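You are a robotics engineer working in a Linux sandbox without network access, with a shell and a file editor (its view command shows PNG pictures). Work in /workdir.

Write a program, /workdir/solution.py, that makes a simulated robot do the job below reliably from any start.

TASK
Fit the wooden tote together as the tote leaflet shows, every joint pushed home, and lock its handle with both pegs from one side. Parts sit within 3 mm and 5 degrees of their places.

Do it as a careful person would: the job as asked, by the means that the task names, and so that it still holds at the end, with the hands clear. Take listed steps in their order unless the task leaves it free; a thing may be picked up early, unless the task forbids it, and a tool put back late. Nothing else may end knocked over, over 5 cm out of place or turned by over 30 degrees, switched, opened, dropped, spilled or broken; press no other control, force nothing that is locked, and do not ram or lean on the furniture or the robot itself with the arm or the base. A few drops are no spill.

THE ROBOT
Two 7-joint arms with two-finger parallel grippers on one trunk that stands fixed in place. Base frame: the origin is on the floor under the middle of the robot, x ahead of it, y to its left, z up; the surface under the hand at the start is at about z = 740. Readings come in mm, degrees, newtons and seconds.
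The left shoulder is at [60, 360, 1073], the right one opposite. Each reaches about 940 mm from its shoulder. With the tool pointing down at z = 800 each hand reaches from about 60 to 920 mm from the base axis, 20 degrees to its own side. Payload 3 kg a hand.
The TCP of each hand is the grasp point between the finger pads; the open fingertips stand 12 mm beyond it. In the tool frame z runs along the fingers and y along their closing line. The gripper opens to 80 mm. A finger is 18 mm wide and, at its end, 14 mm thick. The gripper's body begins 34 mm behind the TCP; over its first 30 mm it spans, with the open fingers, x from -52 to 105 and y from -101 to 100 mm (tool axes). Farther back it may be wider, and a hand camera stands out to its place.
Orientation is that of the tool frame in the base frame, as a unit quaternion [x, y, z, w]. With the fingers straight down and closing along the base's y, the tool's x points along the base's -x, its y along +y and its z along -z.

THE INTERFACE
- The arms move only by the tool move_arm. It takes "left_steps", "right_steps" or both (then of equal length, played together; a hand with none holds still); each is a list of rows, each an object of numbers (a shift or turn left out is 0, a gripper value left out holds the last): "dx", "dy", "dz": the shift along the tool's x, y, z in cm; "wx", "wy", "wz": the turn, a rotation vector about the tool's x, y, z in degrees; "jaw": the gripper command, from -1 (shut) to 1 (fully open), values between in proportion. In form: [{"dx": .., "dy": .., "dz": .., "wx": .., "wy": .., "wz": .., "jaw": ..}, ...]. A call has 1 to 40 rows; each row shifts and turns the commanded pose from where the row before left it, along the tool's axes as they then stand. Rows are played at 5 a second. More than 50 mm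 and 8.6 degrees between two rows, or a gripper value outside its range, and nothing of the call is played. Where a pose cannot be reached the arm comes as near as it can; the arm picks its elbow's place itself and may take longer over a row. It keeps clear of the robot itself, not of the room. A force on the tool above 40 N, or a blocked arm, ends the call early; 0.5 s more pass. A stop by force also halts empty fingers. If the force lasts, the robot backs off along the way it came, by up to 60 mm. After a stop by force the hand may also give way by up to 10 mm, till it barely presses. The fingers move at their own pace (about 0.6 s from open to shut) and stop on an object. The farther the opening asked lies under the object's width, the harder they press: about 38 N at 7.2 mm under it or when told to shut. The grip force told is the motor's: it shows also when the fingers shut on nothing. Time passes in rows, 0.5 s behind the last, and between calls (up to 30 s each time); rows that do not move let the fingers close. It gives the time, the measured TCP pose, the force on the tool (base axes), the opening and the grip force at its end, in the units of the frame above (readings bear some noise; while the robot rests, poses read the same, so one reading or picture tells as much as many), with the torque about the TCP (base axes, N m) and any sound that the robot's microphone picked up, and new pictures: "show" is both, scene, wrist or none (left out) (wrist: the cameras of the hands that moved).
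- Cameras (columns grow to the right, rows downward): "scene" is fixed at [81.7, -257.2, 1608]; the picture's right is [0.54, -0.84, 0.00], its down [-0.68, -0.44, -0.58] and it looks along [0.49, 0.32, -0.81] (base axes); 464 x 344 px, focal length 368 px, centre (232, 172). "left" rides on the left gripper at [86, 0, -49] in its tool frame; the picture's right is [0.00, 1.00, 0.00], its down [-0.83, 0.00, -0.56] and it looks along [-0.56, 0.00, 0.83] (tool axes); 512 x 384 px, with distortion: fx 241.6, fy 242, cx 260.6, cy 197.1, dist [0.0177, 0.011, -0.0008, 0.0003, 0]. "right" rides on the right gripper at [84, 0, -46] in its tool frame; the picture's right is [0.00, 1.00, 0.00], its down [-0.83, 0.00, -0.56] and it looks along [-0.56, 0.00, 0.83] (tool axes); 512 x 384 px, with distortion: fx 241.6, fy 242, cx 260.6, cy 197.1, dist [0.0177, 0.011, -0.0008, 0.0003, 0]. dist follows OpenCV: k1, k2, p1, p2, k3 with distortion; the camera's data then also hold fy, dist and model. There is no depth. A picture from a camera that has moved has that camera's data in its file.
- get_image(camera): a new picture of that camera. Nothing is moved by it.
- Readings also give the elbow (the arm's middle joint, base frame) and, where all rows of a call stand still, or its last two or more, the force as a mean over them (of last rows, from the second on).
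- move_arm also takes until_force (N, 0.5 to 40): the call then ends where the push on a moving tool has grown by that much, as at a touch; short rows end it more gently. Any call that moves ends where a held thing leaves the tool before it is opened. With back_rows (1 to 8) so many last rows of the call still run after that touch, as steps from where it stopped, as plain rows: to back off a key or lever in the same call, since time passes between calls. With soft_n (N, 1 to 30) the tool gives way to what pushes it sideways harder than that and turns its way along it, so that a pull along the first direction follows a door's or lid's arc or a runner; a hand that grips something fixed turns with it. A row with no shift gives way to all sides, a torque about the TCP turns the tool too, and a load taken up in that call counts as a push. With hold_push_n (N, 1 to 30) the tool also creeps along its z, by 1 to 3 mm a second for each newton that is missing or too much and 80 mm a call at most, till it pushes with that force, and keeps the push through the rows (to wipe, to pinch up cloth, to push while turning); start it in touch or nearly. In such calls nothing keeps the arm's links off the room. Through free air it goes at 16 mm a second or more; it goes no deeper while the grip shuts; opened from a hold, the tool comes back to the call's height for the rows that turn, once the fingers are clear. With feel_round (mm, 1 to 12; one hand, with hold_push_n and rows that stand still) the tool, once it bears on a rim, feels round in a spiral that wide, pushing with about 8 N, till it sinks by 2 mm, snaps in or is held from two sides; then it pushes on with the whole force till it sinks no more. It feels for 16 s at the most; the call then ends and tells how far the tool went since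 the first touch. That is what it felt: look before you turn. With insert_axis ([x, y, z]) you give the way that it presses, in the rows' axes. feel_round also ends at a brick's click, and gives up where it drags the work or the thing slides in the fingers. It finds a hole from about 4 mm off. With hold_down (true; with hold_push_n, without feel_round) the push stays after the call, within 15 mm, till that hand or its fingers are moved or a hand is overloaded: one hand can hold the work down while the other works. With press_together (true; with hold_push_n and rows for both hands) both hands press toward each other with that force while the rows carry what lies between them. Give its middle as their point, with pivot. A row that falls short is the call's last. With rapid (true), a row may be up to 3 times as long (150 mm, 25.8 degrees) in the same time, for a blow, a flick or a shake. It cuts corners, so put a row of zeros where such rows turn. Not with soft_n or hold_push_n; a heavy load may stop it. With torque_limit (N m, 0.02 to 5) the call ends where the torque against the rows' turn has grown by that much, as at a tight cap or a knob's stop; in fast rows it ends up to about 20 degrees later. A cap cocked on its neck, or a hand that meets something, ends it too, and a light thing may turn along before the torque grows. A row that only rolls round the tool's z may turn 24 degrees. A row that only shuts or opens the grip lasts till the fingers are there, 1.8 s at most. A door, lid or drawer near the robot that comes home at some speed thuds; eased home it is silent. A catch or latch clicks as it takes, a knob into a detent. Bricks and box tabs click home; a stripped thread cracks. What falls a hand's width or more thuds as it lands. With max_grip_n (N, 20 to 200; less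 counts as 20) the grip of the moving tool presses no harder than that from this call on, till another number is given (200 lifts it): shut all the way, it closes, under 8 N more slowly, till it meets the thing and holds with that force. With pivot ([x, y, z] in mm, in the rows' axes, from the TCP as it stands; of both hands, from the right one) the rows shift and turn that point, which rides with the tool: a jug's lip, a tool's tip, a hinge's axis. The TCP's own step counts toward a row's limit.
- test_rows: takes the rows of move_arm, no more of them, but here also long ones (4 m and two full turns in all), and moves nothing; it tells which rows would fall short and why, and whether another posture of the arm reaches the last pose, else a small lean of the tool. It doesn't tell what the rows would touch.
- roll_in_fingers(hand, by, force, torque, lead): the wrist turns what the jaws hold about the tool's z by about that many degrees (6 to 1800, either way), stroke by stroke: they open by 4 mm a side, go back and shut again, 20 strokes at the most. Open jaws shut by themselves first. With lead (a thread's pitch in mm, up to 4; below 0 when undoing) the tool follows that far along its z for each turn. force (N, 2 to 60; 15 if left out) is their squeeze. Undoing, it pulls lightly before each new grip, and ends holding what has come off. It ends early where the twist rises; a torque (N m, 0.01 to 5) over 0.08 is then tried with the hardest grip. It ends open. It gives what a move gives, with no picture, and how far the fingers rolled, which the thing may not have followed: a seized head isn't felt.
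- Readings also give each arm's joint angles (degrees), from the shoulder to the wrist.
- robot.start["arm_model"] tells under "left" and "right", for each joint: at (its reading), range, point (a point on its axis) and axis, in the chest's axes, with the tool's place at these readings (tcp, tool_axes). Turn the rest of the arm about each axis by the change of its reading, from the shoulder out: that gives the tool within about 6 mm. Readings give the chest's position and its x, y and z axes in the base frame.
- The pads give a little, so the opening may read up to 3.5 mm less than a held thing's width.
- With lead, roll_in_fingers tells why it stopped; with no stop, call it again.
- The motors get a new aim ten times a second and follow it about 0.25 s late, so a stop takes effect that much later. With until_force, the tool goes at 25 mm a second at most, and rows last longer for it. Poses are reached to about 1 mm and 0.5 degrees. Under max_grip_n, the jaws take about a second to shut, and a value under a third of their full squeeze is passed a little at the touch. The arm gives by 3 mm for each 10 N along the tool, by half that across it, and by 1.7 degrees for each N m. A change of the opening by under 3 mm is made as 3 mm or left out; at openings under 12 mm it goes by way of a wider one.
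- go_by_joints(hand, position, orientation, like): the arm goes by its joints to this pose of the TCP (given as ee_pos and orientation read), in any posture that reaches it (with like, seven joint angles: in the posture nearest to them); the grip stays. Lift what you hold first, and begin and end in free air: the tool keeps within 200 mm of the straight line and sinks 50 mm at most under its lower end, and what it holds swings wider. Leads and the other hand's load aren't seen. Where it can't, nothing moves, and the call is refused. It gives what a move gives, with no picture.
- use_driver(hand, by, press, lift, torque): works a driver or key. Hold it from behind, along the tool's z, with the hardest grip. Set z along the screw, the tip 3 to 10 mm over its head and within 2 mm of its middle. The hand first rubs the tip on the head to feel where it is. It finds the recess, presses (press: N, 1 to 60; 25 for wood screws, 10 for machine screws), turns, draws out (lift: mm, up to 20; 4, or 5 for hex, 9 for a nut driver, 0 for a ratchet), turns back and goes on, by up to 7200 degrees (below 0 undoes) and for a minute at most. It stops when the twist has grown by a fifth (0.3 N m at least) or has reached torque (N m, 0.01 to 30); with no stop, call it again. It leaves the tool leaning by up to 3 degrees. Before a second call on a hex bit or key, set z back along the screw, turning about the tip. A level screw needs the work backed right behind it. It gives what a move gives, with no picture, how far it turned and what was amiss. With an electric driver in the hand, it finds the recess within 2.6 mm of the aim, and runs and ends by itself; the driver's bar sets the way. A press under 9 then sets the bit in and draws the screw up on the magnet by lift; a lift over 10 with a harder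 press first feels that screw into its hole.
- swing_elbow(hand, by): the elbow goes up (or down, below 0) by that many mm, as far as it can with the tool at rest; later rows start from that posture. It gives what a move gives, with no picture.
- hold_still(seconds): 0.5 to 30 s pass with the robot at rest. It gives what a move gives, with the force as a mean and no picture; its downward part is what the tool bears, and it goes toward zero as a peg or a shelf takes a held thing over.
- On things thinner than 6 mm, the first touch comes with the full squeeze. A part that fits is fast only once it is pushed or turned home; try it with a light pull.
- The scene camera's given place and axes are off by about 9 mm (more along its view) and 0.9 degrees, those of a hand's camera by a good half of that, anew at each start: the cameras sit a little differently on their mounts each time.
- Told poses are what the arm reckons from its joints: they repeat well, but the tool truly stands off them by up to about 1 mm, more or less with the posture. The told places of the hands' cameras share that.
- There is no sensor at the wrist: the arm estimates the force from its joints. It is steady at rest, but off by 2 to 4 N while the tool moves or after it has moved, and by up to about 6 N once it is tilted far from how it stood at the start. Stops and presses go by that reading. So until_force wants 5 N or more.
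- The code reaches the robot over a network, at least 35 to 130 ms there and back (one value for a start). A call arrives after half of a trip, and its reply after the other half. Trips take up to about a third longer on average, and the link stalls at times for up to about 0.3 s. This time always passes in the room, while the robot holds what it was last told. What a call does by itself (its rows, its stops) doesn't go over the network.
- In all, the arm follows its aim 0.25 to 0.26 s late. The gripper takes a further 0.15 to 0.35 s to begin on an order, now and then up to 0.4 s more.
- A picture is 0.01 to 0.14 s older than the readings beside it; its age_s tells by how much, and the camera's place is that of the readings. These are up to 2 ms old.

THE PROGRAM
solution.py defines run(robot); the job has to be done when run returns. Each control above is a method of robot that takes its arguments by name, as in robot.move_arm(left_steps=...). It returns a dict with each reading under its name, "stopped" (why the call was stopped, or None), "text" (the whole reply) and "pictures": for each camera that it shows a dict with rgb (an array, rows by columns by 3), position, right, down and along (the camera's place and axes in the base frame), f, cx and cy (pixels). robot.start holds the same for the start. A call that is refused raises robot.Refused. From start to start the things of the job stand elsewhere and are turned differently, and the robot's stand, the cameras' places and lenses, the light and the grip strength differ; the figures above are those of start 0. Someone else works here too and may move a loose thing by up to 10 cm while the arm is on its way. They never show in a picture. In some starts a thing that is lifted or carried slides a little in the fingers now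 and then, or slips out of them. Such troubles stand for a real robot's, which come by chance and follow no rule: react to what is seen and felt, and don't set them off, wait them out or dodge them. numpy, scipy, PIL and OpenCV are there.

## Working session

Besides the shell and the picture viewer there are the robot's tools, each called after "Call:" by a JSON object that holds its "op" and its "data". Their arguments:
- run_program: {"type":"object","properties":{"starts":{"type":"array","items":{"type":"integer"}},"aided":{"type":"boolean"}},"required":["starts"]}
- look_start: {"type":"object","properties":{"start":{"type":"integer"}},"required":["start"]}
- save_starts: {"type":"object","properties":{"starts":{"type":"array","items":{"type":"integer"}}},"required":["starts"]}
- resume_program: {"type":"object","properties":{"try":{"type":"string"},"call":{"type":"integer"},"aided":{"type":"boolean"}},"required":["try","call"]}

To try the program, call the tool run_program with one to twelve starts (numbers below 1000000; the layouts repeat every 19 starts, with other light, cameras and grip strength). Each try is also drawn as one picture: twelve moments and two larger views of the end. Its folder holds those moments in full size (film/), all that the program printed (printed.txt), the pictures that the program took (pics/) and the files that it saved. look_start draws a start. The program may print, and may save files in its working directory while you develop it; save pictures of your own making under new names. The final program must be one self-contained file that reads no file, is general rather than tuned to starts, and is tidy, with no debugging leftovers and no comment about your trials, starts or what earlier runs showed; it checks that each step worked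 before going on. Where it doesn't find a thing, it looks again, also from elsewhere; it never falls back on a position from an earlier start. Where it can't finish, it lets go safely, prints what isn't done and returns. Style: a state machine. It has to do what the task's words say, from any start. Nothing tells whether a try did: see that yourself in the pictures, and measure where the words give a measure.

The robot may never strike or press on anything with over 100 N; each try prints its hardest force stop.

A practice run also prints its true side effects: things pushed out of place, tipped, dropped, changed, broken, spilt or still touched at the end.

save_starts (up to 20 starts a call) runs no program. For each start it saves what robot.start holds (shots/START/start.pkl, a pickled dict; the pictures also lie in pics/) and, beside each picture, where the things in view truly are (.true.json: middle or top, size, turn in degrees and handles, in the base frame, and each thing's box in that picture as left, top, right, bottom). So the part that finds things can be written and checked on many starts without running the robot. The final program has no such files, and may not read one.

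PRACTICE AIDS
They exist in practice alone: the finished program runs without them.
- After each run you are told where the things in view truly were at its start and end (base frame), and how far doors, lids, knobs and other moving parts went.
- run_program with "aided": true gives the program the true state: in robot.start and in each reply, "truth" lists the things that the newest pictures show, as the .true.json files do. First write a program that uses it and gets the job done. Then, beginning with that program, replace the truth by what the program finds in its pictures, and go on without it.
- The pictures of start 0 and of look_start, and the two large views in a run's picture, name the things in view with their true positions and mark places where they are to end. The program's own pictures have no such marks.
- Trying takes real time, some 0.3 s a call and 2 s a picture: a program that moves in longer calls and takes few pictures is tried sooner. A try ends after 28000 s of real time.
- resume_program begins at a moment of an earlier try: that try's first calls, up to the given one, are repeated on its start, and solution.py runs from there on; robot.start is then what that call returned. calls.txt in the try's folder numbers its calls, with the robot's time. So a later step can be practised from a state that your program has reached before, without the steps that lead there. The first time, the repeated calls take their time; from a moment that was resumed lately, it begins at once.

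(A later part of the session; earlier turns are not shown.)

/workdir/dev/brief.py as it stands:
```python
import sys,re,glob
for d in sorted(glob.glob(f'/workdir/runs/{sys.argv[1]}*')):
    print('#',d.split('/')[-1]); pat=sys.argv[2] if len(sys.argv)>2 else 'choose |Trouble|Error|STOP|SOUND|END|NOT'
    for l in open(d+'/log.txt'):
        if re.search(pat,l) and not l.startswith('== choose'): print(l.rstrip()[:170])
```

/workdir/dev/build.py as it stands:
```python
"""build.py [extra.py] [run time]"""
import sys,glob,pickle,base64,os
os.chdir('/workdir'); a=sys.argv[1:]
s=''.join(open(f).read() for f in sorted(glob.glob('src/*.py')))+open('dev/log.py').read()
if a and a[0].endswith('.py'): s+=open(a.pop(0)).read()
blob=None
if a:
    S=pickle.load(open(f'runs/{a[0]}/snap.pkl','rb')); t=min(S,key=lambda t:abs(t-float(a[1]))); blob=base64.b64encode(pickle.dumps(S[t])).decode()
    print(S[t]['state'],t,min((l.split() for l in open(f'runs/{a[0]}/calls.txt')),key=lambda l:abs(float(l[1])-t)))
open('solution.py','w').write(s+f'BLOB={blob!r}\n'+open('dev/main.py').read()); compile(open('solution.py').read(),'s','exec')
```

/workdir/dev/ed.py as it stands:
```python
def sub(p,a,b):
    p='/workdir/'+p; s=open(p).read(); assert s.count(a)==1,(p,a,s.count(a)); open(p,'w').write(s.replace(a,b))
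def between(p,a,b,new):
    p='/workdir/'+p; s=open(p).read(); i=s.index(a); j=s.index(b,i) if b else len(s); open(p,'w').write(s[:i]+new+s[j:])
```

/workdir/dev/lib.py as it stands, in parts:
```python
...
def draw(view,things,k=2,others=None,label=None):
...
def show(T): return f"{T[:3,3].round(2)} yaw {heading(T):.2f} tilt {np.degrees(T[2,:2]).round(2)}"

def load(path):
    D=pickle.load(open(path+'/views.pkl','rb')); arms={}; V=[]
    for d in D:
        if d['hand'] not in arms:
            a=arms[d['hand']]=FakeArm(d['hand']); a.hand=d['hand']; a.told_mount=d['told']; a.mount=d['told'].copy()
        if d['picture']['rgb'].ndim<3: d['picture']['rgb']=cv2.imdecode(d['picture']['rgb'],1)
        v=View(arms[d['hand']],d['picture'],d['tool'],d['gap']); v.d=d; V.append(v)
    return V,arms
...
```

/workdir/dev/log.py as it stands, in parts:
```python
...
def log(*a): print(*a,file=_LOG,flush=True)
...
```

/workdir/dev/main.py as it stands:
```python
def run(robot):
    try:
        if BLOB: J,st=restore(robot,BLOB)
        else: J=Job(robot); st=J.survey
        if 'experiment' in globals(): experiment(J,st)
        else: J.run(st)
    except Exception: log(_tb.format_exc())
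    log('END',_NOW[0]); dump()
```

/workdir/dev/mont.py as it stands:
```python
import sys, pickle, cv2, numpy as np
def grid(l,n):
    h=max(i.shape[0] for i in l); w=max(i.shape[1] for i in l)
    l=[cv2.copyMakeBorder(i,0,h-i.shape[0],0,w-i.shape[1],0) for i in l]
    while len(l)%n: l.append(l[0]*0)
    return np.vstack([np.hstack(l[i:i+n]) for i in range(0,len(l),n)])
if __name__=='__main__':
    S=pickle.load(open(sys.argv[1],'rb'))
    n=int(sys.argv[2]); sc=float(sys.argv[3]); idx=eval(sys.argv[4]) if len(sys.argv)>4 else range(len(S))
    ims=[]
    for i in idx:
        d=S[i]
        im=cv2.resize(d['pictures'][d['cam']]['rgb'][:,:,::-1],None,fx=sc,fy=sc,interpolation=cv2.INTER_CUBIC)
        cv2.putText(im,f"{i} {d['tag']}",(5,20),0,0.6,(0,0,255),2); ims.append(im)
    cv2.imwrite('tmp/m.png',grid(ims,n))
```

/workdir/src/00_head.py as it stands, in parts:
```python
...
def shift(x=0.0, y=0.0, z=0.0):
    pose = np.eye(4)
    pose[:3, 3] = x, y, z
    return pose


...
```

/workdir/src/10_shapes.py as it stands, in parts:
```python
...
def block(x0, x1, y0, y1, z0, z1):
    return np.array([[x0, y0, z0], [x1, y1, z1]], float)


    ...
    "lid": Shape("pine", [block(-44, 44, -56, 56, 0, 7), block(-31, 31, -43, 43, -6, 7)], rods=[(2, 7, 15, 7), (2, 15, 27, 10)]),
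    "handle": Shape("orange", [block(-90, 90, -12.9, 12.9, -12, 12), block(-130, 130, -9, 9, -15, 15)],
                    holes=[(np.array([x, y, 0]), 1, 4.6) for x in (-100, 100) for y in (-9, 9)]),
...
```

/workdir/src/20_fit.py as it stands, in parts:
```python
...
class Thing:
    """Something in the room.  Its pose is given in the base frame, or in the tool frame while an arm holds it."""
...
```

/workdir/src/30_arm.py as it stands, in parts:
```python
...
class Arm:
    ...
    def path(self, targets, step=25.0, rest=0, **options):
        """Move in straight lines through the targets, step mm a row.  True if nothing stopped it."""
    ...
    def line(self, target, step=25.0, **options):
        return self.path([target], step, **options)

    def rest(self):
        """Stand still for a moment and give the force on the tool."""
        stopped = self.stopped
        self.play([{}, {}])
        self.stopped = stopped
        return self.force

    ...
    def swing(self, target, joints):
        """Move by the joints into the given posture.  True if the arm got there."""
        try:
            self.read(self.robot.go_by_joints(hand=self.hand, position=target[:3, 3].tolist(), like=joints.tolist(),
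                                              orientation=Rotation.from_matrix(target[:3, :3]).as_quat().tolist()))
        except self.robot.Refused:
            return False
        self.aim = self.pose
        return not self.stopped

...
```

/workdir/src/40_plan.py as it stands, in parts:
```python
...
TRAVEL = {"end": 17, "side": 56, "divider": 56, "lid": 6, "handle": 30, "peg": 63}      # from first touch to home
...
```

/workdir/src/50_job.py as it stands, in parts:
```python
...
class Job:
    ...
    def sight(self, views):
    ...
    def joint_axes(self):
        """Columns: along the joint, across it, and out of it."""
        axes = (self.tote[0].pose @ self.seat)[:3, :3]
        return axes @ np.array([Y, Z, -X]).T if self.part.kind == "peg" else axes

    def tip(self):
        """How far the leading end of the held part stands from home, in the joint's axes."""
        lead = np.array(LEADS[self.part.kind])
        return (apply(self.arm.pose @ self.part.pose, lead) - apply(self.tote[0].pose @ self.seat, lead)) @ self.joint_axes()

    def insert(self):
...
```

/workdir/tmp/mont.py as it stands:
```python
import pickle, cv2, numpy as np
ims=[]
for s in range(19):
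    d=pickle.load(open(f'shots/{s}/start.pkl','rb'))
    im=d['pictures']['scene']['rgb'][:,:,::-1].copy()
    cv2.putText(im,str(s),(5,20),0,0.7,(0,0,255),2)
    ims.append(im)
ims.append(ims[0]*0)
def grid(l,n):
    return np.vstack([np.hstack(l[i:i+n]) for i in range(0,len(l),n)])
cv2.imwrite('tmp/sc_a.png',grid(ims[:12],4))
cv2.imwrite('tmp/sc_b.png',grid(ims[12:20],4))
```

Call:
{"op": "run_program", "data": {"starts": [0,1,2,4], "aided": true}}

```text
start 0: the program ran to its end; ended at 465 s after 316 calls; force stops 0; side effects: tote handle is still touched; picture: runs/016_start0/film.png
truly, at the start (base frame, mm): tote floor middle [545.0, 138.0, 749.0], turned -162.0 degrees; tote end middle [641.0, 558.0, 819.0], turned -26.0 degrees; tote side middle [651.0, -138.0, 788.0], turned -87.0 degrees; tote divider middle [595.0, 465.0, 788.0], turned -26.0 degrees; locking peg middle [466.0, -100.0, 760.0], turned 88.0 degrees; tote end middle [618.0, 511.0, 819.0], turned -26.0 degrees; tote side middle [703.0, -136.0, 788.0], turned -87.0 degrees; tote divider middle [572.0, 420.0, 788.0], turned -26.0 degrees; locking peg middle [465.0, -149.0, 760.0], turned 88.0 degrees; tote lid middle [759.0, 242.0, 756.0], turned 6.0 degrees; tote handle middle [776.0, -18.0, 755.0], turned 90.0 degrees; wing nut middle [559.0, -380.0, 752.0], turned 110.0 degrees; round spacer middle [632.0, -385.0, 750.0], turned 90.0 degrees; round spacer middle [702.0, -385.0, 750.0], turned 90.0 degrees; short board stand middle [677.0, -137.0, 758.0], turned 3.0 degrees; wing nut middle [559.0, -455.0, 752.0], turned 110.0 degrees
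truly, at the end (base frame, mm): tote floor middle [545.0, 141.0, 749.0], turned -161.0 degrees; tote end middle [640.0, 174.0, 817.0], turned 109.0 degrees; tote side middle [562.0, 94.0, 786.0], turned -161.0 degrees; tote divider middle [510.0, 128.0, 786.0], turned -71.0 degrees; locking peg middle [466.0, -100.0, 760.0], turned 88.0 degrees; tote end middle [451.0, 109.0, 817.0], turned 109.0 degrees; tote side middle [529.0, 188.0, 786.0], turned -161.0 degrees; tote divider middle [582.0, 154.0, 786.0], turned -71.0 degrees; locking peg middle [465.0, -149.0, 760.0], turned 88.0 degrees; tote lid middle [546.0, 142.0, 824.0], turned -161.0 degrees; tote handle middle [549.0, 147.0, 908.0], turned -163.0 degrees; peg rest middle [468.0, -125.0, 750.0], turned -92.0 degrees; short board stand middle [677.0, -137.0, 758.0], turned 3.0 degrees; long board stand middle [607.0, 489.0, 758.0], turned -116.0 degrees; tote leaflet middle [945.0, 178.0, 873.0], turned -92.0 degrees

start 1: the program ran to its end; ended at 171 s after 107 calls; force stops 0; side effects: tote side1 is still touched; picture: runs/016_start1/film.png
truly, at the start (base frame, mm): tote floor middle [518.0, 209.0, 749.0], turned 64.0 degrees; tote end middle [528.0, 658.0, 819.0], turned 6.0 degrees; tote side middle [645.0, -41.0, 788.0], turned -88.0 degrees; tote divider middle [538.0, 554.0, 788.0], turned 6.0 degrees; locking peg middle [478.0, 4.0, 760.0], turned 88.0 degrees; tote end middle [533.0, 606.0, 819.0], turned 6.0 degrees; tote side middle [697.0, -39.0, 788.0], turned -88.0 degrees; tote divider middle [543.0, 505.0, 788.0], turned 6.0 degrees; locking peg middle [476.0, -44.0, 760.0], turned 88.0 degrees; tote lid middle [749.0, 299.0, 756.0], turned -45.0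 degrees; tote handle middle [800.0, -78.0, 755.0], turned 84.0 degrees; wing nut middle [559.0, -280.0, 752.0], turned 110.0 degrees; round spacer middle [632.0, -285.0, 750.0], turned 90.0 degrees; wing nut middle [559.0, -355.0, 752.0], turned 110.0 degrees; peg rest middle [480.0, -20.0, 750.0], turned -92.0 degrees; round spacer middle [632.0, -355.0, 750.0], turned 90.0 degrees
truly, at the end (base frame, mm): tote floor middle [518.0, 208.0, 749.0], turned 65.0 degrees; tote end middle [561.0, 299.0, 817.0], turned 154.0 degrees; tote side middle [645.0, -42.0, 974.0], turned -88.0 degrees; tote divider middle [538.0, 554.0, 788.0], turned 6.0 degrees; locking peg middle [478.0, 4.0, 760.0], turned 88.0 degrees; tote end middle [475.0, 118.0, 817.0], turned 155.0 degrees; tote side middle [697.0, -39.0, 788.0], turned -88.0 degrees; tote divider middle [543.0, 505.0, 788.0], turned 6.0 degrees; locking peg middle [476.0, -44.0, 760.0], turned 88.0 degrees; tote lid middle [749.0, 299.0, 756.0], turned -45.0 degrees; tote handle middle [800.0, -78.0, 755.0], turned 84.0 degrees; short board stand middle [671.0, -40.0, 758.0], turned 2.0 degrees; peg rest middle [480.0, -20.0, 750.0], turned -92.0 degrees; round spacer middle [632.0, -285.0, 750.0], turned 90.0 degrees; round spacer middle [702.0, -285.0, 750.0], turned 90.0 degrees; wing nut middle [559.0, -280.0, 752.0], turned 110.0 degrees

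start 2: the program ran to its end; ended at 171 s after 110 calls; force stops 0; side effects: tote side2 is still touched; picture: runs/016_start2/film.png
truly, at the start (base frame, mm): tote floor middle [440.0, 216.0, 749.0], turned 27.0 degrees; tote end middle [607.0, 651.0, 819.0], turned -21.0 degrees; tote side middle [644.0, -5.0, 788.0], turned -88.0 degrees; tote divider middle [570.0, 554.0, 788.0], turned -21.0 degrees; locking peg middle [496.0, 10.0, 760.0], turned 74.0 degrees; tote end middle [589.0, 603.0, 819.0], turned -21.0 degrees; tote side middle [696.0, -4.0, 788.0], turned -88.0 degrees; tote divider middle [552.0, 508.0, 788.0], turned -21.0 degrees; locking peg middle [482.0, -37.0, 760.0], turned 74.0 degrees; tote lid middle [736.0, 364.0, 756.0], turned -28.0 degrees; tote handle middle [761.0, 24.0, 755.0], turned -93.0 degrees; wing nut middle [559.0, -280.0, 752.0], turned 110.0 degrees; round spacer middle [632.0, -285.0, 750.0], turned 90.0 degrees; round spacer middle [702.0, -285.0, 750.0], turned 90.0 degrees; peg rest middle [492.0, -15.0, 750.0], turned -106.0 degrees; wing nut middle [559.0, -355.0, 752.0], turned 110.0 degrees
truly, at the end (base frame, mm): tote floor middle [439.0, 216.0, 749.0], turned 28.0 degrees; tote end middle [350.0, 170.0, 817.0], turned 118.0 degrees; tote side middle [644.0, -5.0, 788.0], turned -89.0 degrees; tote divider middle [570.0, 554.0, 788.0], turned -21.0 degrees; locking peg middle [496.0, 10.0, 760.0], turned 74.0 degrees; tote end middle [527.0, 263.0, 817.0], turned 117.0 degrees; tote side middle [695.0, -4.0, 974.0], turned -89.0 degrees; tote divider middle [552.0, 508.0, 788.0], turned -21.0 degrees; locking peg middle [482.0, -37.0, 760.0], turned 74.0 degrees; tote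 lid middle [736.0, 364.0, 756.0], turned -28.0 degrees; tote handle middle [761.0, 24.0, 755.0], turned -93.0 degrees; short board stand middle [670.0, -4.0, 758.0], turned 1.0 degrees; peg rest middle [492.0, -15.0, 750.0], turned -106.0 degrees; round spacer middle [702.0, -285.0, 750.0], turned 90.0 degrees; round spacer middle [632.0, -285.0, 750.0], turned 90.0 degrees; round spacer middle [772.0, -285.0, 750.0], turned 90.0 degrees

start 4: the program ran to its end; ended at 196 s after 130 calls; force stops 0; side effects: tote side2 is still touched; picture: runs/016_start4/film.png
truly, at the start (base frame, mm): tote floor middle [561.0, 33.0, 749.0], turned -47.0 degrees; tote end middle [586.0, 491.0, 819.0], turned 0.0 degrees; tote side middle [650.0, -221.0, 788.0], turned -91.0 degrees; tote divider middle [586.0, 387.0, 788.0], turned 0.0 degrees; locking peg middle [555.0, -185.0, 760.0], turned 79.0 degrees; tote end middle [586.0, 439.0, 819.0], turned 0.0 degrees; tote side middle [702.0, -222.0, 788.0], turned -91.0 degrees; tote divider middle [585.0, 337.0, 788.0], turned 0.0 degrees; locking peg middle [546.0, -233.0, 760.0], turned 79.0 degrees; tote lid middle [742.0, 276.0, 756.0], turned -13.0 degrees; tote handle middle [798.0, -22.0, 755.0], turned -88.0 degrees; wing nut middle [559.0, -430.0, 752.0], turned 110.0 degrees; round spacer middle [632.0, -435.0, 750.0], turned 90.0 degrees; peg rest middle [554.0, -210.0, 750.0], turned -101.0 degrees; wing nut middle [559.0, -505.0, 752.0], turned 110.0 degrees; short board stand middle [676.0, -222.0, 758.0], turned -1.0 degrees
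truly, at the end (base frame, mm): tote floor middle [565.0, 31.0, 749.0], turned -47.0 degrees; tote end middle [495.0, 108.0, 817.0], turned -137.0 degrees; tote side middle [650.0, -221.0, 788.0], turned -91.0 degrees; tote divider middle [586.0, 387.0, 788.0], turned 0.0 degrees; locking peg middle [555.0, -185.0, 760.0], turned 79.0 degrees; tote end middle [630.0, -39.0, 818.0], turned -137.0 degrees; tote side middle [601.0, 69.0, 803.0], turned 134.0 degrees; tote divider middle [585.0, 337.0, 788.0], turned 0.0 degrees; locking peg middle [546.0, -233.0, 760.0], turned 79.0 degrees; tote lid middle [742.0, 276.0, 756.0], turned -13.0 degrees; tote handle middle [798.0, -22.0, 755.0], turned -88.0 degrees; peg rest middle [554.0, -210.0, 750.0], turned -101.0 degrees; short board stand middle [676.0, -222.0, 758.0], turned -1.0 degrees; tote leaflet middle [944.0, 130.0, 873.0], turned -90.0 degrees; long board stand middle [586.0, 414.0, 758.0], turned -90.0 degrees
```

```bash
cd /workdir && python dev/brief.py 016 'choose |^    |Trouble:|askew|seated' | grep -v 'raise\|J.run\|state\|self\.\|\^' | cut -c1-130
```

```text
# 016_start0
choose end left 0.0 ((0, 0, 113), 90, 0, 0, 0)
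  askew [ 0.26 -0.4  -0.08 -0.15 -0.07 -0.26]
  askew [ 0.24  0.15  0.22  0.23 -0.21 -0.3 ]
    from [-0.21  0.63 20.02]
     [ 0.   0.  13.3] [-0.23  0.54 13.12] [ 0.4 -0.6 -0.1] [0.1  0.11 0.2 ]
     [0. 0. 8.] [-0.35  0.48  7.92] [-0.7 -0.1 -0.9] [-0.05 -0.11  0.08]
     [0. 0. 2.] [0.14 0.64 1.82] [-0.   0.2 -0.9] [-0.04  0.1  -0.  ]
     [ 0.  0. -8.] [-0.2   0.06  0.21] [ 1.9  3.2 18.6] [ 0.25 -0.28 -0.05]
     [0. 0. 0.] [ 0.26 -0.09  0.11] [-0.9  0.1 -0.4] [-0.06  0.05 -0.01]
  seated 14 m 0.92/316 [ 0.6  0.2  0.   0.  -0.2  0.3] m 0.89/66 [ 0.3 -0.3  0.1  0.   0.   0.1] true-est [0.  0.2 0.3]
choose end left 0.4 ((0, 0, 113), 90, -15, 0, 0)
  askew [ 0.   -0.04 -0.04  0.28 -0.23 -0.68]
  askew [ 0.19 -0.41  0.34  0.08  0.12  0.03]
    from [ 0.54 -0.57 20.29]
     [ 0.   0.  13.3] [ 0.04 -0.77 17.29] [ 1.8  2.4 10.2] [ 0.35  0.04 -0.04]
     [ 0.   0.7 13.3] [-0.07  0.59 17.09] [1.5 2.4 8.8] [ 0.3   0.11 -0.06]
     [ 0.  -0.7 13.3] [ 0.18 -0.55 17.39] [0.6 1.8 8.9] [ 0.32 -0.09 -0.22]
     [ 1.3   0.35 13.3 ] [ 2.72  0.54 12.68] [-0.5  0.6  0.1] [-0.05  0.08 -0.14]
     [1.3  0.35 8.  ] [2.39 0.52 7.28] [0.5 1.3 0.2] [-0.    0.19 -0.01]
     [1.3  0.35 2.  ] [2.11 0.64 1.68] [ 0.2  0.5 -0.5] [ 0.08  0.06 -0.01]
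     [ 1.3   0.35 -8.  ] [ 1.8  -0.2   0.29] [ 3.9  5.  17.4] [0.21 0.25 0.1 ]
     [1.3  0.35 0.  ] [ 1.65 -0.16  0.48] [0.6 1.4 1. ] [-0.19  0.31  0.1 ]
  seated 21 m 0.90/316 [ 2.3  0.3  0.2 -0.2  0.   0.5] m 0.90/455 [ 0.2 -1.6 -0.2 -0.1  0.   0.4] true-est [ 0.1  0.5 -0. ]
choose side right 1.5 ((0, 0, 42), 0, 0, 0, 0)
  askew [ 0.28 -0.17  0.34  0.    0.33 -0.61]
  askew [ 0.61  0.01 -0.74 -0.09 -0.59 -0.15]
    from [-0.59 -0.05 58.46]
     [ 0.   0.  52.3] [-0.43  0.   51.76] [-0.  -0.1  0.4] [-0.04 -0.07  0.03]
     [ 0.  0. 47.] [-0.57 -0.05 46.96] [ 0.1 -1.3  0.4] [ 0.15 -0.02  0.08]
     [ 0.   0.  24.3] [-0.54 -0.14 24.16] [-0.7 -1.5  1.3] [ 0.12 -0.11  0.11]
     [ 0.  0. 19.] [-0.36 -0.08 19.25] [-0.9 -0.8  1.1] [ 0.1  -0.26  0.2 ]
     [0. 0. 2.] [-0.61 -0.08  2.56] [-0.  -0.3 -0.5] [ 0.08 -0.03  0.15]
     [ 0.  0. -8.] [ 0.2   0.4  -0.25] [-5.5 -3.6 13.2] [-0.06  0.18  0.07]
     [0. 0. 0.] [0.08 0.51 0.25] [-0.8 -0.2 -0.4] [ 0.09 -0.07  0.04]
  seated 28 m 0.96/200 [ 1.6  0.2 -1.1 -0.1 -0.5  0.4] m 0.83/304 [-0.7 -0.2  0.1 -0.  -0.   0.1] true-est [-0.6  0.4  1.1]
choose side right 1.0 ((0, 0, 42), 0, 0, 0, 0)
  askew [ 0.99  0.07  1.14 -0.01  0.69 -0.31]
  askew [-0.73 -0.45 -0.12 -0.22 -0.25 -0.16]
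    from [-0.14 -0.22 58.98]
     [ 0.   0.  52.3] [-0.18 -0.24 52.38] [-0.6  0.  -0.2] [ 0.01 -0.22 -0.02]
     [ 0.  0. 47.] [-0.18 -0.16 46.88] [-1.4 -0.1 -0.1] [-0.08 -0.21 -0.18]
     [ 0.   0.  24.3] [-0.45  0.27 27.38] [-3.1 -1.6  4.9] [-0.1   0.08 -0.11]
     [ 0.   0.7 24.3] [-0.18  0.87 27.38] [-2.2 -3.2  5.5] [-0.18  0.1  -0.11]
     [ 0.  -0.7 24.3] [-0.43 -0.28 24.69] [-0.9 -0.7 -0.7] [ 0.01 -0.23 -0.21]
     [ 0.  -0.7 19. ] [-0.42 -0.2  19.28] [-0.5 -0.6 -0.7] [ 0.06 -0.17 -0.19]
     [ 0.  -0.7  2. ] [-0.8  -0.15  2.49] [-1.1 -0.6 -1. ] [ 0.04 -0.25 -0.08]
     [ 0.  -0.7 -8. ] [-0.4   0.13  0.38] [-8.5 -3.7 16.2] [-0.1   0.   -0.06]
     [ 0.  -0.7  0. ] [-0.37  0.02  0.38] [-1.6 -0.9  1. ] [ 0.03 -0.32 -0.12]
  seated 35 m 1.00/242 [-0.   0.3  0.2  0.   0.   0.2] m 0.89/434 [ 0.1  0.1  0.6  0.2 -0.2  0.2] true-est [0.8 0.6 0.4]
choose divider left 6.0 ((26, 0, 49), 0, 45, 0, 0)
  askew [ 0.52  0.01  2.38  0.42  0.3  -0.01]
  askew [-0.26  0.2   0.06 -0.02  0.18  0.05]
    from [-0.22  0.49 58.47]
     [ 0.   0.  52.3] [-0.25  0.37 52.77] [ 1.1  1.4 -0.6] [-0.16  0.1   0.04]
     [ 0.  0. 47.] [-0.19  0.54 47.57] [ 1.8  1.6 -0.5] [-0.1   0.26  0.15]
     [ 0.   0.  24.3] [-0.17  0.22 24.77] [1.6 1.3 1.6] [-0.07  0.    0.07]
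     [ 0.  0. 19.] [-0.2   0.11 19.97] [1.5 1.1 0.7] [-0.12  0.12 -0.  ]
     [ 0.  0. 10.] [-0.17  0.17 10.67] [1.1 0.2 1.4] [-0.03  0.01 -0.02]
  seated 42 m 1.00/88 [0.1 0.8 0.  0.3 0.1 0. ] m 0.90/763 [ 0.1 -0.1 -0.  -0.  -0.  -0. ] true-est [ 0.  -0.4 -0.4]
choose divider left 3.3 ((26, 0, 49), 0, 45, 0, 0)
  askew [ 0.55  1.01 -0.39 -0.18 -0.5  -0.01]
  askew [ 0.39  0.43  0.53  0.2  -0.42 -0.36]
    from [-0.29  0.82 59.04]
     [ 0.   0.  52.3] [-0.54  0.69 52.04] [ 1.  -1.6  0.2] [0.07 0.11 0.05]
     [ 0.  0. 47.] [-0.42  0.43 47.24] [ 2.3 -1.1  0.1] [ 0.1   0.21 -0.03]
     [ 0.   0.  24.3] [-0.66  0.61 24.34] [ 0.8 -0.5 -0.3] [0.01 0.11 0.01]
     [ 0.  0. 19.] [-0.69  0.51 19.44] [ 0.8  0.4 -1.1] [-0.06  0.13  0.02]
     [ 0.  0. 10.] [-0.63  0.69 10.54] [1.3 0.5 0.2] [-0.01  0.15 -0.1 ]
  seated 49 m 0.99/103 [ 0.1  1.8  0.   1.4 -0.1  0. ] m 0.90/814 [ 0.1  0.1  0.1 -0.1 -0.1  0. ] true-est [-0.3 -0.5 -0.3]
choose lid left 0.0 ((0, 0, 22), 135, 0, 0, 0)
  askew [ 1.02 -0.07 -0.69 -0.15  0.07 -0.15]
    from [-0.59 -0.15  8.91]
     [0.  0.  2.3] [-0.13  0.    2.71] [-0.7  0.4  0.6] [-0.1  -0.22  0.07]
     [0.  0.  1.5] [-0.13  0.    2.51] [-1.1  0.2  0.5] [-0.09 -0.24  0.07]
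     [0. 0. 2.] [-0.13  0.    2.51] [-0.8  0.3  0.7] [-0.1  -0.21  0.07]
     [ 0.  0. -8.] [ 0.36 -0.55  0.31] [-4.   3.2 18.6] [0.06 0.03 0.14]
     [0. 0. 0.] [0.13 0.49 0.51] [0.2 0.2 1.9] [-0.16 -0.1  -0.07]
  seated 55 m 0.85/200 [-0.1  0.7 -0.2  0.9  0.6 -0.1] m 0.87/696 [-0.   0.  -0.  -0.1 -0.  -0. ] true-est [-0.1  1.6 -0.4]
choose handle right 1.9 ((0, 0, 7), 0, 0, 18, 0)
  askew [-0.52 -1.42  3.15 -0.28  1.73  0.73]
  askew [ 1.03 -0.65  3.23  0.28  2.64  0.07]
    from [-1.16 -0.01 39.27]
     [ 0.   0.  26.3] [-4.2  -0.22 39.03] [ 2.8  3.4 19.6] [-0.01  0.27  0.04]
     [ 0.   0.7 26.3] [-3.85 -0.45 38.93] [ 2.1  1.3 17.7] [-0.09  0.36  0.01]
     [ 0.  -0.7 26.3] [-4.02 -0.82 38.93] [ 1.8  3.6 18.7] [0.   0.22 0.09]
     [ 1.    0.35 26.3 ] [-3.45 -1.04 38.82] [ 0.9  2.9 19.1] [-0.03  0.18  0.17]
     [-1.   -0.35 26.3 ] [-5.2  -1.49 39.02] [ 1.5  3.  19.4] [0.04 0.23 0.07]
     [ 1.   -0.35 26.3 ] [-3.4  -1.56 38.63] [ 1.2  2.5 18.7] [0.24 0.08 0.07]
     [-1.    0.35 26.3 ] [-5.04 -1.65 38.82] [ 1.2 -0.4 18.3] [0.23 0.07 0.13]
     [ 0.   1.4 26.3] [-3.68 -1.7  38.82] [ 1.2 -2.2 17.5] [-0.    0.09 -0.  ]
     [ 0.  -1.4 26.3] [-4.6  -1.89 38.73] [ 1.1  3.2 18.8] [0.09 0.   0.15]
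     [ 2.   0.  26.3] [-3.14 -1.65 38.63] [-1.6  0.  17. ] [0.03 0.15 0.09]
     [-2.   0.  26.3] [-6.15 -2.09 38.63] [ 1.9 -0.2 18. ] [0.02 0.23 0.14]
     [ 1.    1.05 26.3 ] [-3.85 -1.89 38.52] [-0.4 -2.4 17.8] [-0.02  0.16  0.14]
     [-1.   -1.05 26.3 ] [-5.43 -2.16 38.52] [ 1.3  1.9 18.8] [0.16 0.18 0.23]
     [ 1.   -1.05 26.3 ] [-3.75 -2.21 38.72] [-1.1  0.8 18. ] [0.17 0.14 0.03]
     [-1.    1.05 26.3 ] [-4.51 -1.95 38.62] [ 0.2 -2.1 17.9] [ 0.11  0.22 -0.02]
<run_path>.Trouble: the handle did not go in
# 016_start1
choose end left 0.0 ((0, 0, 113), 90, 0, 0, 0)
  askew [ 0.46 -0.43 -0.02  0.25  0.14 -0.26]
  askew [-0.32  0.2  -0.31  0.08 -0.27 -0.04]
    from [ 0.46  0.18 20.4 ]
     [ 0.   0.  13.3] [-0.09  0.41 17.2 ] [ 1.9 -1.  12.6] [ 0.09 -0.21 -0.08]
     [ 0.   0.7 13.3] [ 0.01  0.9  17.2 ] [ 3.1 -0.8 11.5] [ 0.07 -0.09 -0.11]
     [ 0.  -0.7 13.3] [-0.04 -0.94 12.7 ] [-1.9 -0.6  0. ] [ 0.02 -0.13  0.01]
     [ 0.  -0.7  8. ] [-0.41 -0.66  7.5 ] [1.  1.4 0.1] [-0.15  0.16  0.05]
     [ 0.  -0.7  2. ] [-0.21 -0.89  1.4 ] [-1.2  2.4 -0.9] [-0.27 -0.07  0.  ]
     [ 0.  -0.7 -8. ] [-0.39 -0.48 -0.21] [ 6.2  0.5 18.5] [-0.15 -0.14  0.  ]
     [ 0.  -0.7  0. ] [-0.4  -0.89 -0.  ] [-1.4  1.8  0.1] [-0.18 -0.04 -0.02]
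  seated 14 m 0.93/316 [-0.9 -0.1 -0.2 -0.   0.4  0.1] m 1.00/65 [-0.4 -0.4  0.  -0.  -0.   0.1] true-est [ 0.9 -0.   0.2]
choose end left 0.5 ((0, 0, 113), 90, -15, 0, 0)
  askew [-0.99 -0.08 -0.1   0.03 -0.05 -0.04]
    from [-0.05 -0.01 20.05]
     [ 0.   0.  13.3] [ 0.05  0.44 17.55] [ 2.9  1.1 11.1] [ 0.2  -0.08 -0.03]
     [ 0.   0.7 13.3] [-0.25  1.25 17.34] [3.4 1.2 9.3] [ 0.24  0.07 -0.09]
     [ 0.  -0.7 13.3] [-0.35 -1.04 17.65] [3.8 1.6 9.5] [ 0.12  0.14 -0.03]
     [ 1.3   0.35 13.3 ] [ 1.04  0.44 12.43] [ 1.8 -2.6 -1.2] [0.2  0.46 0.08]
     [1.3  0.35 8.  ] [1.68 0.22 7.14] [ 1.1 -1.5  0.4] [0.14 0.23 0.05]
     [1.3  0.35 2.  ] [1.27 0.74 1.64] [ 0.8 -0.7  0.3] [0.12 0.18 0.04]
     [ 1.3   0.35 -8.  ] [ 0.58 -0.06  0.54] [ 8.8  1.5 22.9] [0.46 0.1  0.04]
     [1.3  0.35 0.  ] [ 0.75 -0.29  0.74] [ 2.4 -1.3  3.9] [ 0.34  0.26 -0.  ]
  seated 20 m 0.88/314 [ 0.3  0.3  0.4 -0.2  0.4 -0.1] m 0.93/459 [-0.4  0.2  0.1 -0.3  0.1  0.3] true-est [0.8 0.1 0. ]
choose side right 1.5 ((0, 0, 42), 0, 0, 0, 0)
<run_path>.Trouble: the arm did not get over
# 016_start2
choose end left 0.0 ((0, 0, 113), 90, 0, 0, 0)
  askew [-0.51 -0.44 -0.33  0.05 -0.55 -0.3 ]
  askew [ 0.03 -0.15  0.39  0.26 -0.02  0.18]
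    from [-0.17 -0.31 20.69]
     [ 0.   0.  13.3] [-0.53 -0.38 17.09] [2.7 0.8 9.8] [ 0.13 -0.   -0.02]
     [ 0.   0.7 13.3] [-0.09  0.52 16.78] [-0.8 -0.2  0.9] [-0.39 -0.21 -0.14]
     [ 0.  -0.7 13.3] [ 0.32 -1.6  17.  ] [0.7 1.3 9.6] [-0.17 -0.2  -0.11]
     [ 1.3   0.35 13.3 ] [ 0.96  0.45 12.78] [-1.3  0.7 -0.1] [-0.07 -0.21 -0.04]
     [1.3  0.35 8.  ] [0.72 0.26 8.08] [-0.4 -0.   0.6] [ 0.01 -0.12 -0.03]
     [1.3  0.35 2.  ] [0.91 0.28 1.78] [0.5 0.4 0.6] [-0.03 -0.08  0.01]
     [ 1.3   0.35 -8.  ] [ 1.27 -0.82  0.09] [ 3.4  1.5 19.7] [ 0.14 -0.14 -0.02]
     [1.3  0.35 0.  ] [ 1.76 -0.29 -0.02] [-0.2 -1.8  0.9] [-0.1  -0.03 -0.06]
  seated 14 m 0.85/317 [ 1.5  0.5  0.  -0.4  0.1  0.1] m 0.96/270 [ 0.3 -0.5 -0.8  0.   0.3  0.4] true-est [-0.2  0.2  0.2]
choose end left 0.8 ((0, 0, 113), 90, -15, 0, 0)
  askew [ 0.29  0.05 -0.37 -0.27 -0.01 -0.43]
  askew [ 0.15 -0.32  0.1  -0.13 -0.01  0.08]
    from [ 0.17  0.25 20.33]
     [ 0.   0.  13.3] [ 0.13  0.15 13.73] [0.3 0.2 0.4] [-0.14  0.03 -0.  ]
     [0. 0. 8.] [0.47 0.48 8.33] [1.8 0.6 0. ] [-0.2   0.27 -0.02]
     [0. 0. 2.] [0.19 0.22 2.63] [ 1.  -0.5 -0.5] [-0.09  0.23 -0.  ]
     [ 0.  0. -8.] [-1.01 -1.33 -0.57] [ 4.2  1.8 20.6] [ 0.05  0.04 -0.37]
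     [0. 0. 0.] [-0.44 -0.82  0.13] [ 0.4 -2.3 -1.5] [-0.1   0.14 -0.19]
  seated 21 m 0.85/316 [ 0.5  0.4 -0.3 -0.2 -0.   0.5] m 0.90/42 [-0.  -0.3 -0.1  0.   0.   0.1] true-est [0.2 0.1 0.5]
choose side right 1.5 ((0, 0, 42), 0, 0, 0, 0)
<run_path>.Trouble: the arm did not get over
# 016_start4
choose end left 0.0 ((0, 0, 113), 90, 0, 0, 0)
  askew [ 0.54 -0.09 -0.35  0.11  0.01 -0.28]
    from [-0.19 -0.03 20.35]
     [ 0.   0.  13.3] [ 0.03  0.04 12.95] [-1.5 -0.8  0.4] [ 0.03 -0.13 -0.04]
     [0. 0. 8.] [ 0.04 -0.11  7.75] [-2.1 -0.4  0.4] [ 0.01 -0.3  -0.02]
     [0. 0. 2.] [ 0.05 -0.12  2.45] [-1.6  0.3  1. ] [-0.02 -0.23 -0.03]
     [ 0.  0. -8.] [ 0.41  0.56 -0.05] [-0.6 -3.7 12.9] [ 0.05 -0.21 -0.07]
     [0. 0. 0.] [ 0.34 -0.06  0.05] [-1.   0.1  0.6] [ 0.16 -0.11 -0.06]
  seated 13 m 0.91/315 [ 0.2 -0.  -0.4 -0.3  0.  -0.1] m 0.91/68 [-0.2 -0.   0.  -0.   0.  -0.1] true-est [-0.5  1.3  0.2]
choose end left 0.3 ((0, 0, 113), 90, 0, 0, 0)
  askew [ 0.37 -0.13 -0.1  -0.08  0.02 -0.1 ]
    from [ 0.16 -0.34 19.6 ]
     [ 0.   0.  13.3] [-0.09 -0.   13.6 ] [-0.1 -0.4 -1.8] [-0.01 -0.01 -0.01]
     [0. 0. 8.] [-0.03 -0.22  8.4 ] [ 0.4 -1.3 -0.2] [ 0.08  0.05 -0.02]
     [0. 0. 2.] [-0.28 -0.03  2.  ] [-0.8 -2.6  0.2] [ 0.26 -0.1  -0.07]
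     [ 0.  0. -8.] [-0.17  1.54  0.  ] [-0.5 -4.  14.2] [ 0.01 -0.11 -0.07]
     [0. 0. 0.] [0.17 1.06 0.11] [-1.9 -0.   1.2] [ 0.21 -0.01 -0.14]
  seated 19 m 0.92/317 [ 0.1 -0.3 -0.3 -0.3  0.3 -0.1] m 0.96/486 [ 0.2  0.  -0.2 -0.  -0.   0. ] true-est [-0.4  0.3  0.3]
choose side right 1.5 ((0, 0, 42), 0, 0, 0, 0)
  askew [-1.69 -0.22  0.14 -0.2  -0.04 -0.38]
  askew [ 0.26 -0.29  0.45  0.26 -0.31 -0.14]
    from [ 0.51 -0.16 59.06]
     [ 0.   0.  52.3] [ 0.19  0.34 52.06] [-0.7 -0.3  1.2] [ 0.03 -0.08 -0.16]
     [ 0.  0. 47.] [ 1.07  0.44 47.15] [-1.  -0.3  0.6] [ 0.2  -0.18 -0.17]
     [ 0.   0.  24.3] [ 0.56  1.46 27.95] [-0.6 -1.7  7. ] [-0.08  0.16 -0.08]
     [ 0.   0.7 24.3] [ 0.58  2.18 27.55] [-1.3 -2.   5.3] [ 0.02 -0.13 -0.33]
     [ 0.  -0.7 24.3] [ 0.52  0.1  26.95] [-1.1 -1.4  3.5] [ 0.09  0.09 -0.32]
     [ 1.1   0.35 24.3 ] [ 0.91  1.57 27.75] [-2.5 -3.   4.3] [ 0.09 -0.1  -0.3 ]
     [-1.1  -0.35 24.3 ] [ 0.14 -0.01 25.66] [ 1.  -0.6  1.7] [-0.08 -0.21 -0.24]
     [-1.1  -0.35 19.  ] [-1.54  0.21 21.67] [-1.6 -1.5  3.8] [ 0.11 -0.14 -0.23]
     [ 1.1  -0.35 24.3 ] [ 1.22  0.86 26.95] [-2.9 -0.7  2.3] [ 0.23 -0.11 -0.27]
     [-1.1   0.35 24.3 ] [-0.23  1.1  24.86] [ 0.8  0.5 -0. ] [-0.04  0.01 -0.26]
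     [-1.1   0.35 19.  ] [-0.73  1.37 21.47] [-0.9 -0.9  3.6] [ 0.02 -0.25 -0.18]
     [ 0.   1.4 24.3] [ 0.01  2.47 28.37] [-2.4 -2.6  5.5] [ 0.03 -0.46 -0.35]
     [ 0.  -1.4 24.3] [ 0.8   0.08 27.56] [-1.5  0.7  5. ] [ 0.04 -0.28 -0.25]
     [ 2.2  0.  24.3] [ 2.    0.68 27.85] [-3.  -2.4  4.6] [-0.01 -0.05 -0.33]
     [-2.2  0.  24.3] [-0.75  0.74 24.97] [ 1.7 -0.4  2. ] [ 0.07 -0.17 -0.16]
     [-2.2  0.  19. ] [-0.85  0.99 20.57] [-0.1 -0.4  3.6] [ 0.15 -0.24 -0.  ]
     [-2.2  0.   2. ] [-2.39  1.48 15.48] [-1.6 -7.4 24.1] [ 0.02 -0.08 -0.26]
    NOT FREE
     [-2.2  0.  -8. ] [-1.9   4.06  6.58] [-0.9 -5.3 26.8] [ 0.17 -0.02 -0.06]
<run_path>.Trouble: the side did not go home
```

```bash
cd /workdir && grep -A14 'choose side' runs/016_start4/log.txt | cut -c1-150; grep -A18 'choose handle' runs/016_start0/log.txt | cut -c1-150; cd dev; cat > t7.py <<'E'
from lib import *
def pic(run,i,k=2):
    V,A=load('/workdir/runs/'+run); v=V[i]; v.arm.mount=v.d['mount']; T=[Thing(k_,p) for k_,p in v.d['things']]
    return draw(v,T,k,label=f'{run} {i}')
cv2.imwrite('../tmp/m.png',grid([pic('016_start4',-3),pic('016_start4',-1),pic('016_start0',-3),pic('016_start0',-1)],2))
E
python t7.py
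```

```text
choose side right 1.5 ((0, 0, 42), 0, 0, 0, 0)
== fetch t=123.5 real=144
  see side 20 m 0.96/243 [-1.2  0.1  0.8 -0.2  0.  -0.1] true-est [ 1.   1.5 -0.6]
  see side 21 m 0.88/463 [-1.6 -0.1  1.7 -0.2  0.4 -0. ] true-est [ 1.   2.8 -2.3]
  gap 11.9 [ 1.   0.2 -0.9]
  in hand 22 m 0.89/94 [-1.7  0.5  0.9  0.6 -0.3  0. ] 11.9
== bring t=144.3 real=161
== align t=151.6 real=168
  in hand 23 m 0.89/95 [-0.8 -0.3  0.7  0.   0.4  0.2] 11.9
  tote m 0.92/140 [ 1.5 -0.3  0.4 -0.1  0.1  0.1] true-est [ 0.5 -0.6 -0.4]
  in hand 24 m 0.89/92 [ 2.  0. -0. -0.  0. -0.] 11.9
  tote m 0.91/267 [ 0.   0.1 -0.3 -0.1  0.1  0.1] true-est [ 0.6 -0.6 -0.1]
  askew [-1.69 -0.22  0.14 -0.2  -0.04 -0.38]
  in hand 25 m 0.87/94 [ 0.  -0.   0.1  0.   0.1  0. ] 11.9
  tote m 0.92/386 [ 0.   0.1 -0.1 -0.   0.1  0.1] true-est [ 0.7 -0.5  0. ]
choose handle right 1.9 ((0, 0, 7), 0, 0, 18, 0)
== fetch t=393.1 real=376
  see handle 56 m 0.73/357 [-0.2  0.5 -0.6  0.2 -0.2  0.1] true-est [0.3 0.2 0.6]
  see handle 57 m 0.73/697 [ 0.2  0.   0.2  0.1  0.1 -0.1] true-est [0.3 0.  0.4]
  gap 25.9 [ 1.1 -2.3  4.4]
  in hand 58 m 0.68/173 [-0.3  0.4  0.2  0.7 -0.  -0.3] 25.9
== bring t=418.4 real=395
== align t=423.6 real=401
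  in hand 59 m 0.63/161 [-0.1  0.9 -2.9  0.9 -2.2 -0.6] 25.9
  tote m 0.95/216 [-0.2 -0.3 -0.6  0.1 -0.  -0.1] true-est [-0.5 -0.3  0.4]
  in hand 60 m 0.49/154 [ 0.2  1.1 -3.2  0.2 -1.7 -0.6] 25.9
  tote m 0.94/408 [-0.   0.   0.1 -0.   0.   0. ] true-est [-0.6 -0.3  0.3]
  askew [-0.52 -1.42  3.15 -0.28  1.73  0.73]
  in hand 61 m 0.55/138 [-0.3  0.7 -2.3 -0.2 -2.1 -0.2] 25.8
  tote m 0.96/619 [ 0.  -0.   0.  -0.  -0.1  0. ] true-est [-0.5 -0.3  0.3]
  askew [ 1.03 -0.65  3.23  0.28  2.64  0.07]
== insert t=432.8 real=414
    from [-1.16 -0.01 39.27]
     [ 0.   0.  26.3] [-4.2  -0.22 39.03] [ 2.8  3.4 19.6] [-0.01  0.27  0.04]
```

View /workdir/tmp/m.png

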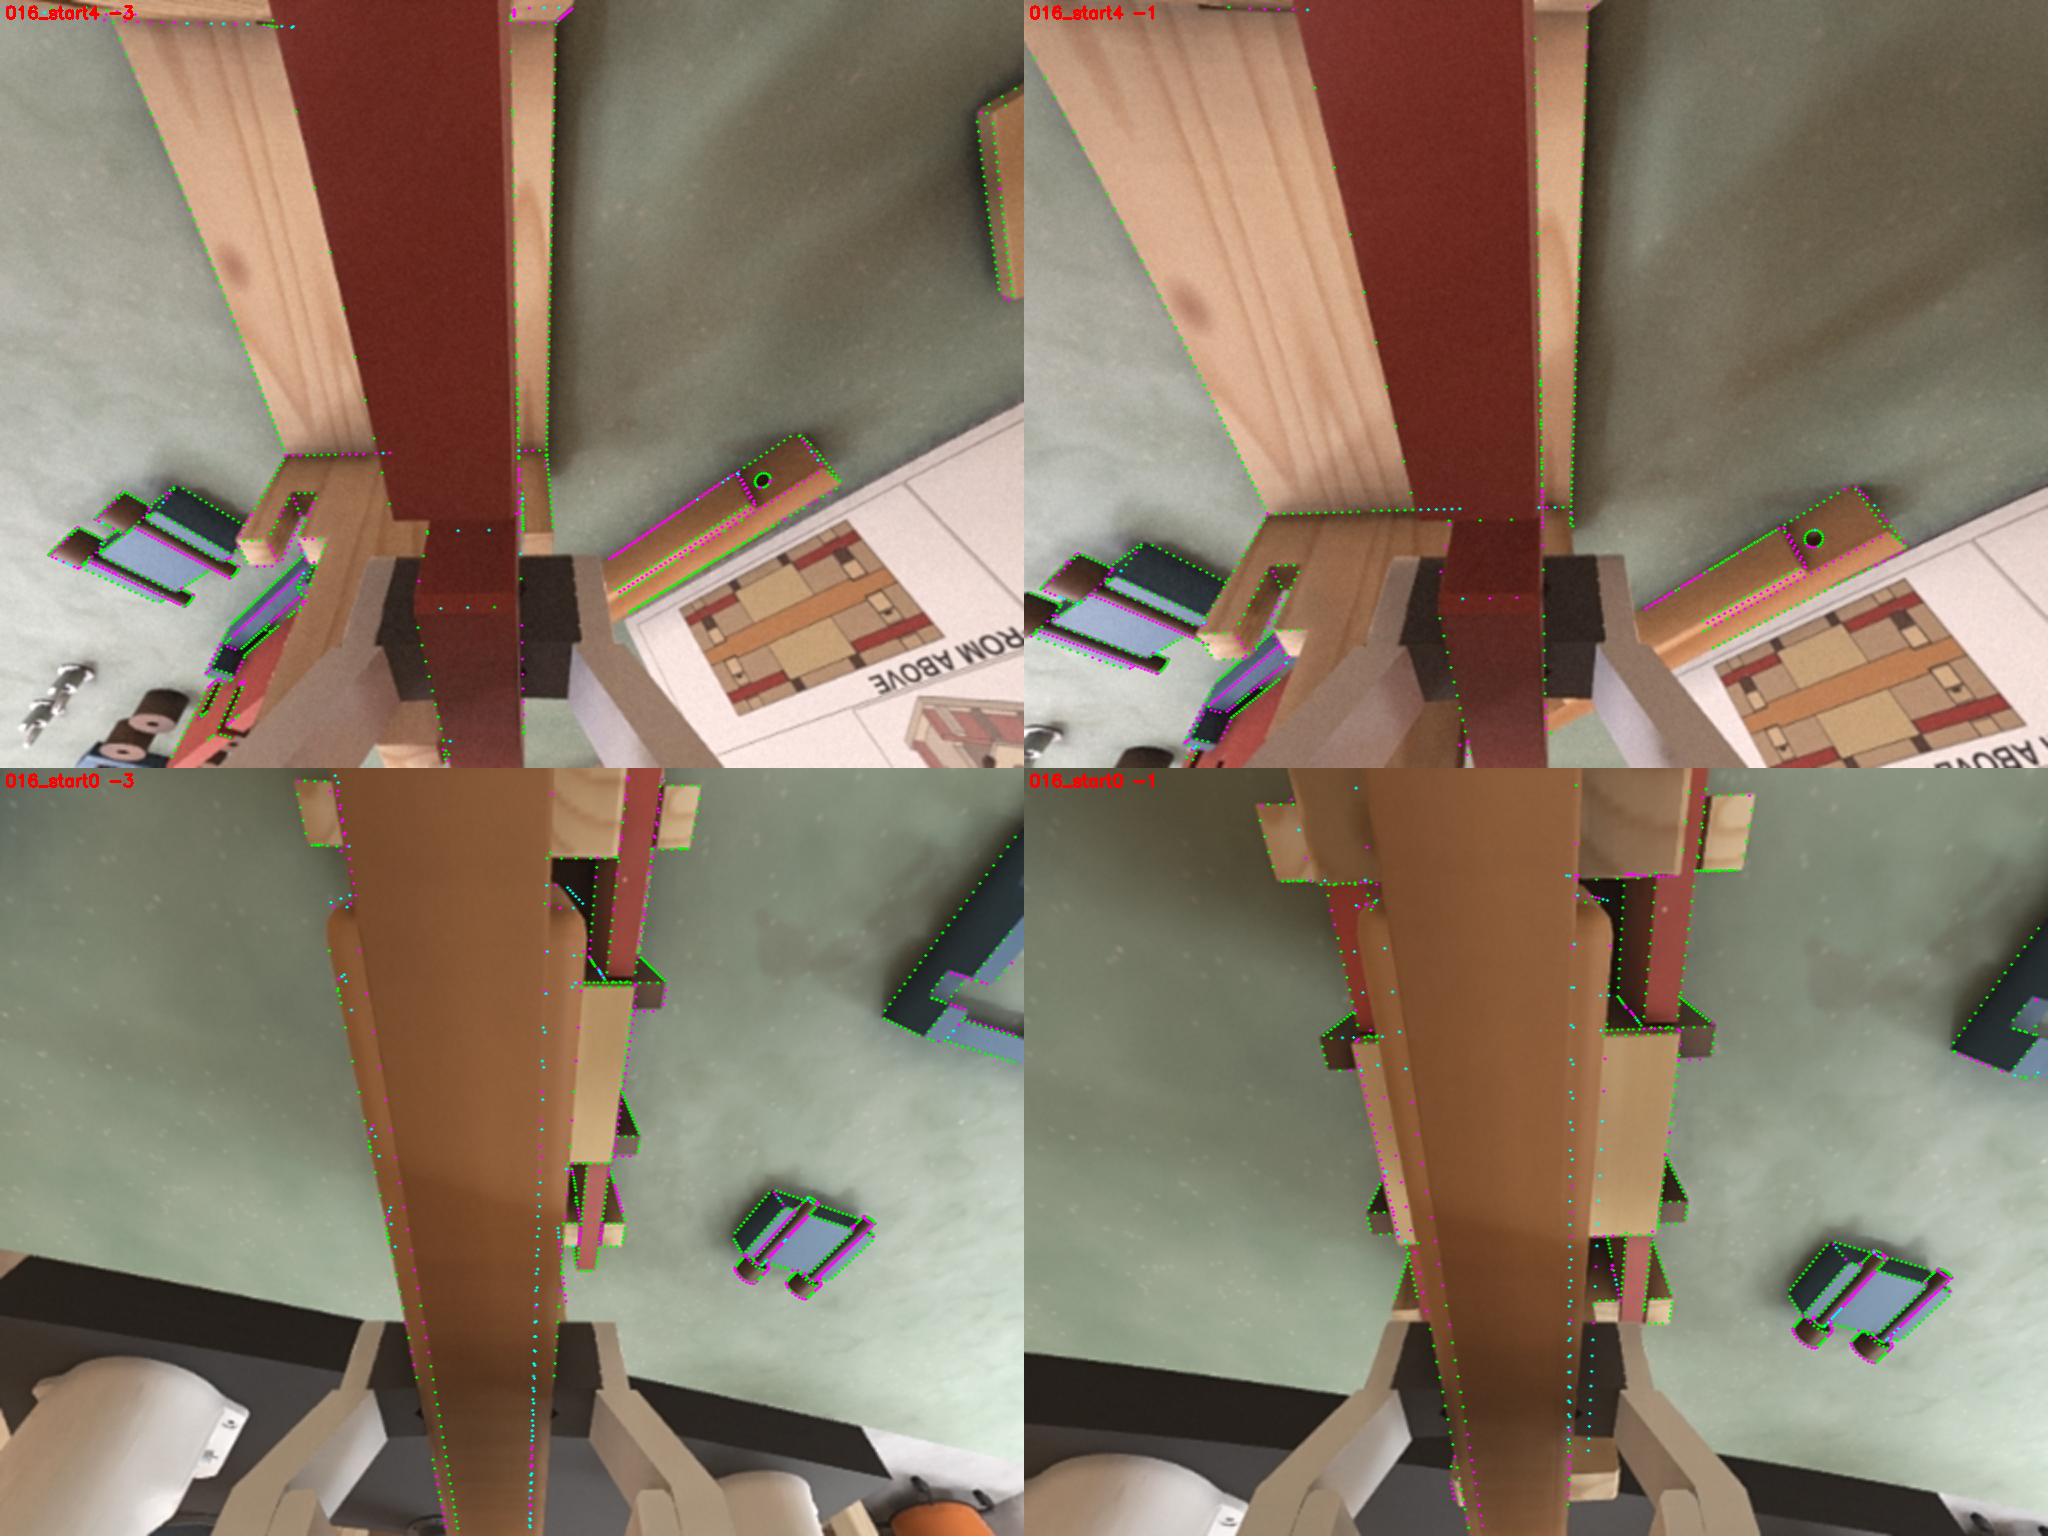

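```bash
cd /workdir && cat > tmp/p.py <<'E'
import sys; sys.path.insert(0,'dev')
from ed import *
sub('src/10_shapes.py','block(-90, 90, -12.9, 12.9, -12, 12)','block(-90, 90, -12.2, 12.2, -15, 15)')
sub('src/30_arm.py','''        except self.robot.Refused:
''','''        except self.robot.Refused as why:
            log("    REFUSED", why, self.joints, joints, show(self.pose), show(target))
''')
E
python tmp/p.py; grep '^==' runs/016_start4/log.txt | tail -2;  grep '^==' runs/016_start1/log.txt | tail -2
cat > dev/e9.py <<'E'
def experiment(J,st):
    arm,kind,axes=J.arm,J.part.kind,J.joint_axes()
    for distance in (6,3): arm.line(shift(*axes@((0,0,TRAVEL[kind]+distance)-J.tip()))@arm.aim,8)
    home,idle=shift(*axes[:,2]*-J.tip()[2])@arm.aim,arm.rest(); t0=arm.torque
    def adv(*stops,step=5):
        arm.path([shift(*axes@s)@home for s in stops],step,rest=2); p=(arm.force-idle)@axes
        v=J.tip()[2]-stops[-1][2]+p[2]/2.1
        log('   ',np.array(stops[-1]),J.tip(),p.round(1),(arm.torque-t0)@axes,round(v,1)); return v<2.3
    adv((0,0,47)); adv((0,0,30))
    for d in (24.3,21,18,12):
        if adv((0,0,d)): continue
        for r in (1.2,2,2.8):
            if adv(*[(r*np.sin(a),r*np.cos(a),d) for a in np.arange(9)*np.pi/4],(0,0,d),step=1.5): break
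        J.sight([])
    adv((0,0,2)); J.sight([])
E
python dev/build.py dev/e9.py 016_start4 160
```

```text
== align t=151.6 real=168
== insert t=160.4 real=178
== fetch t=146.4 real=172
== bring t=169.2 real=188
insert 160.4 ['109', '160.4', 's', 'move_arm']
```

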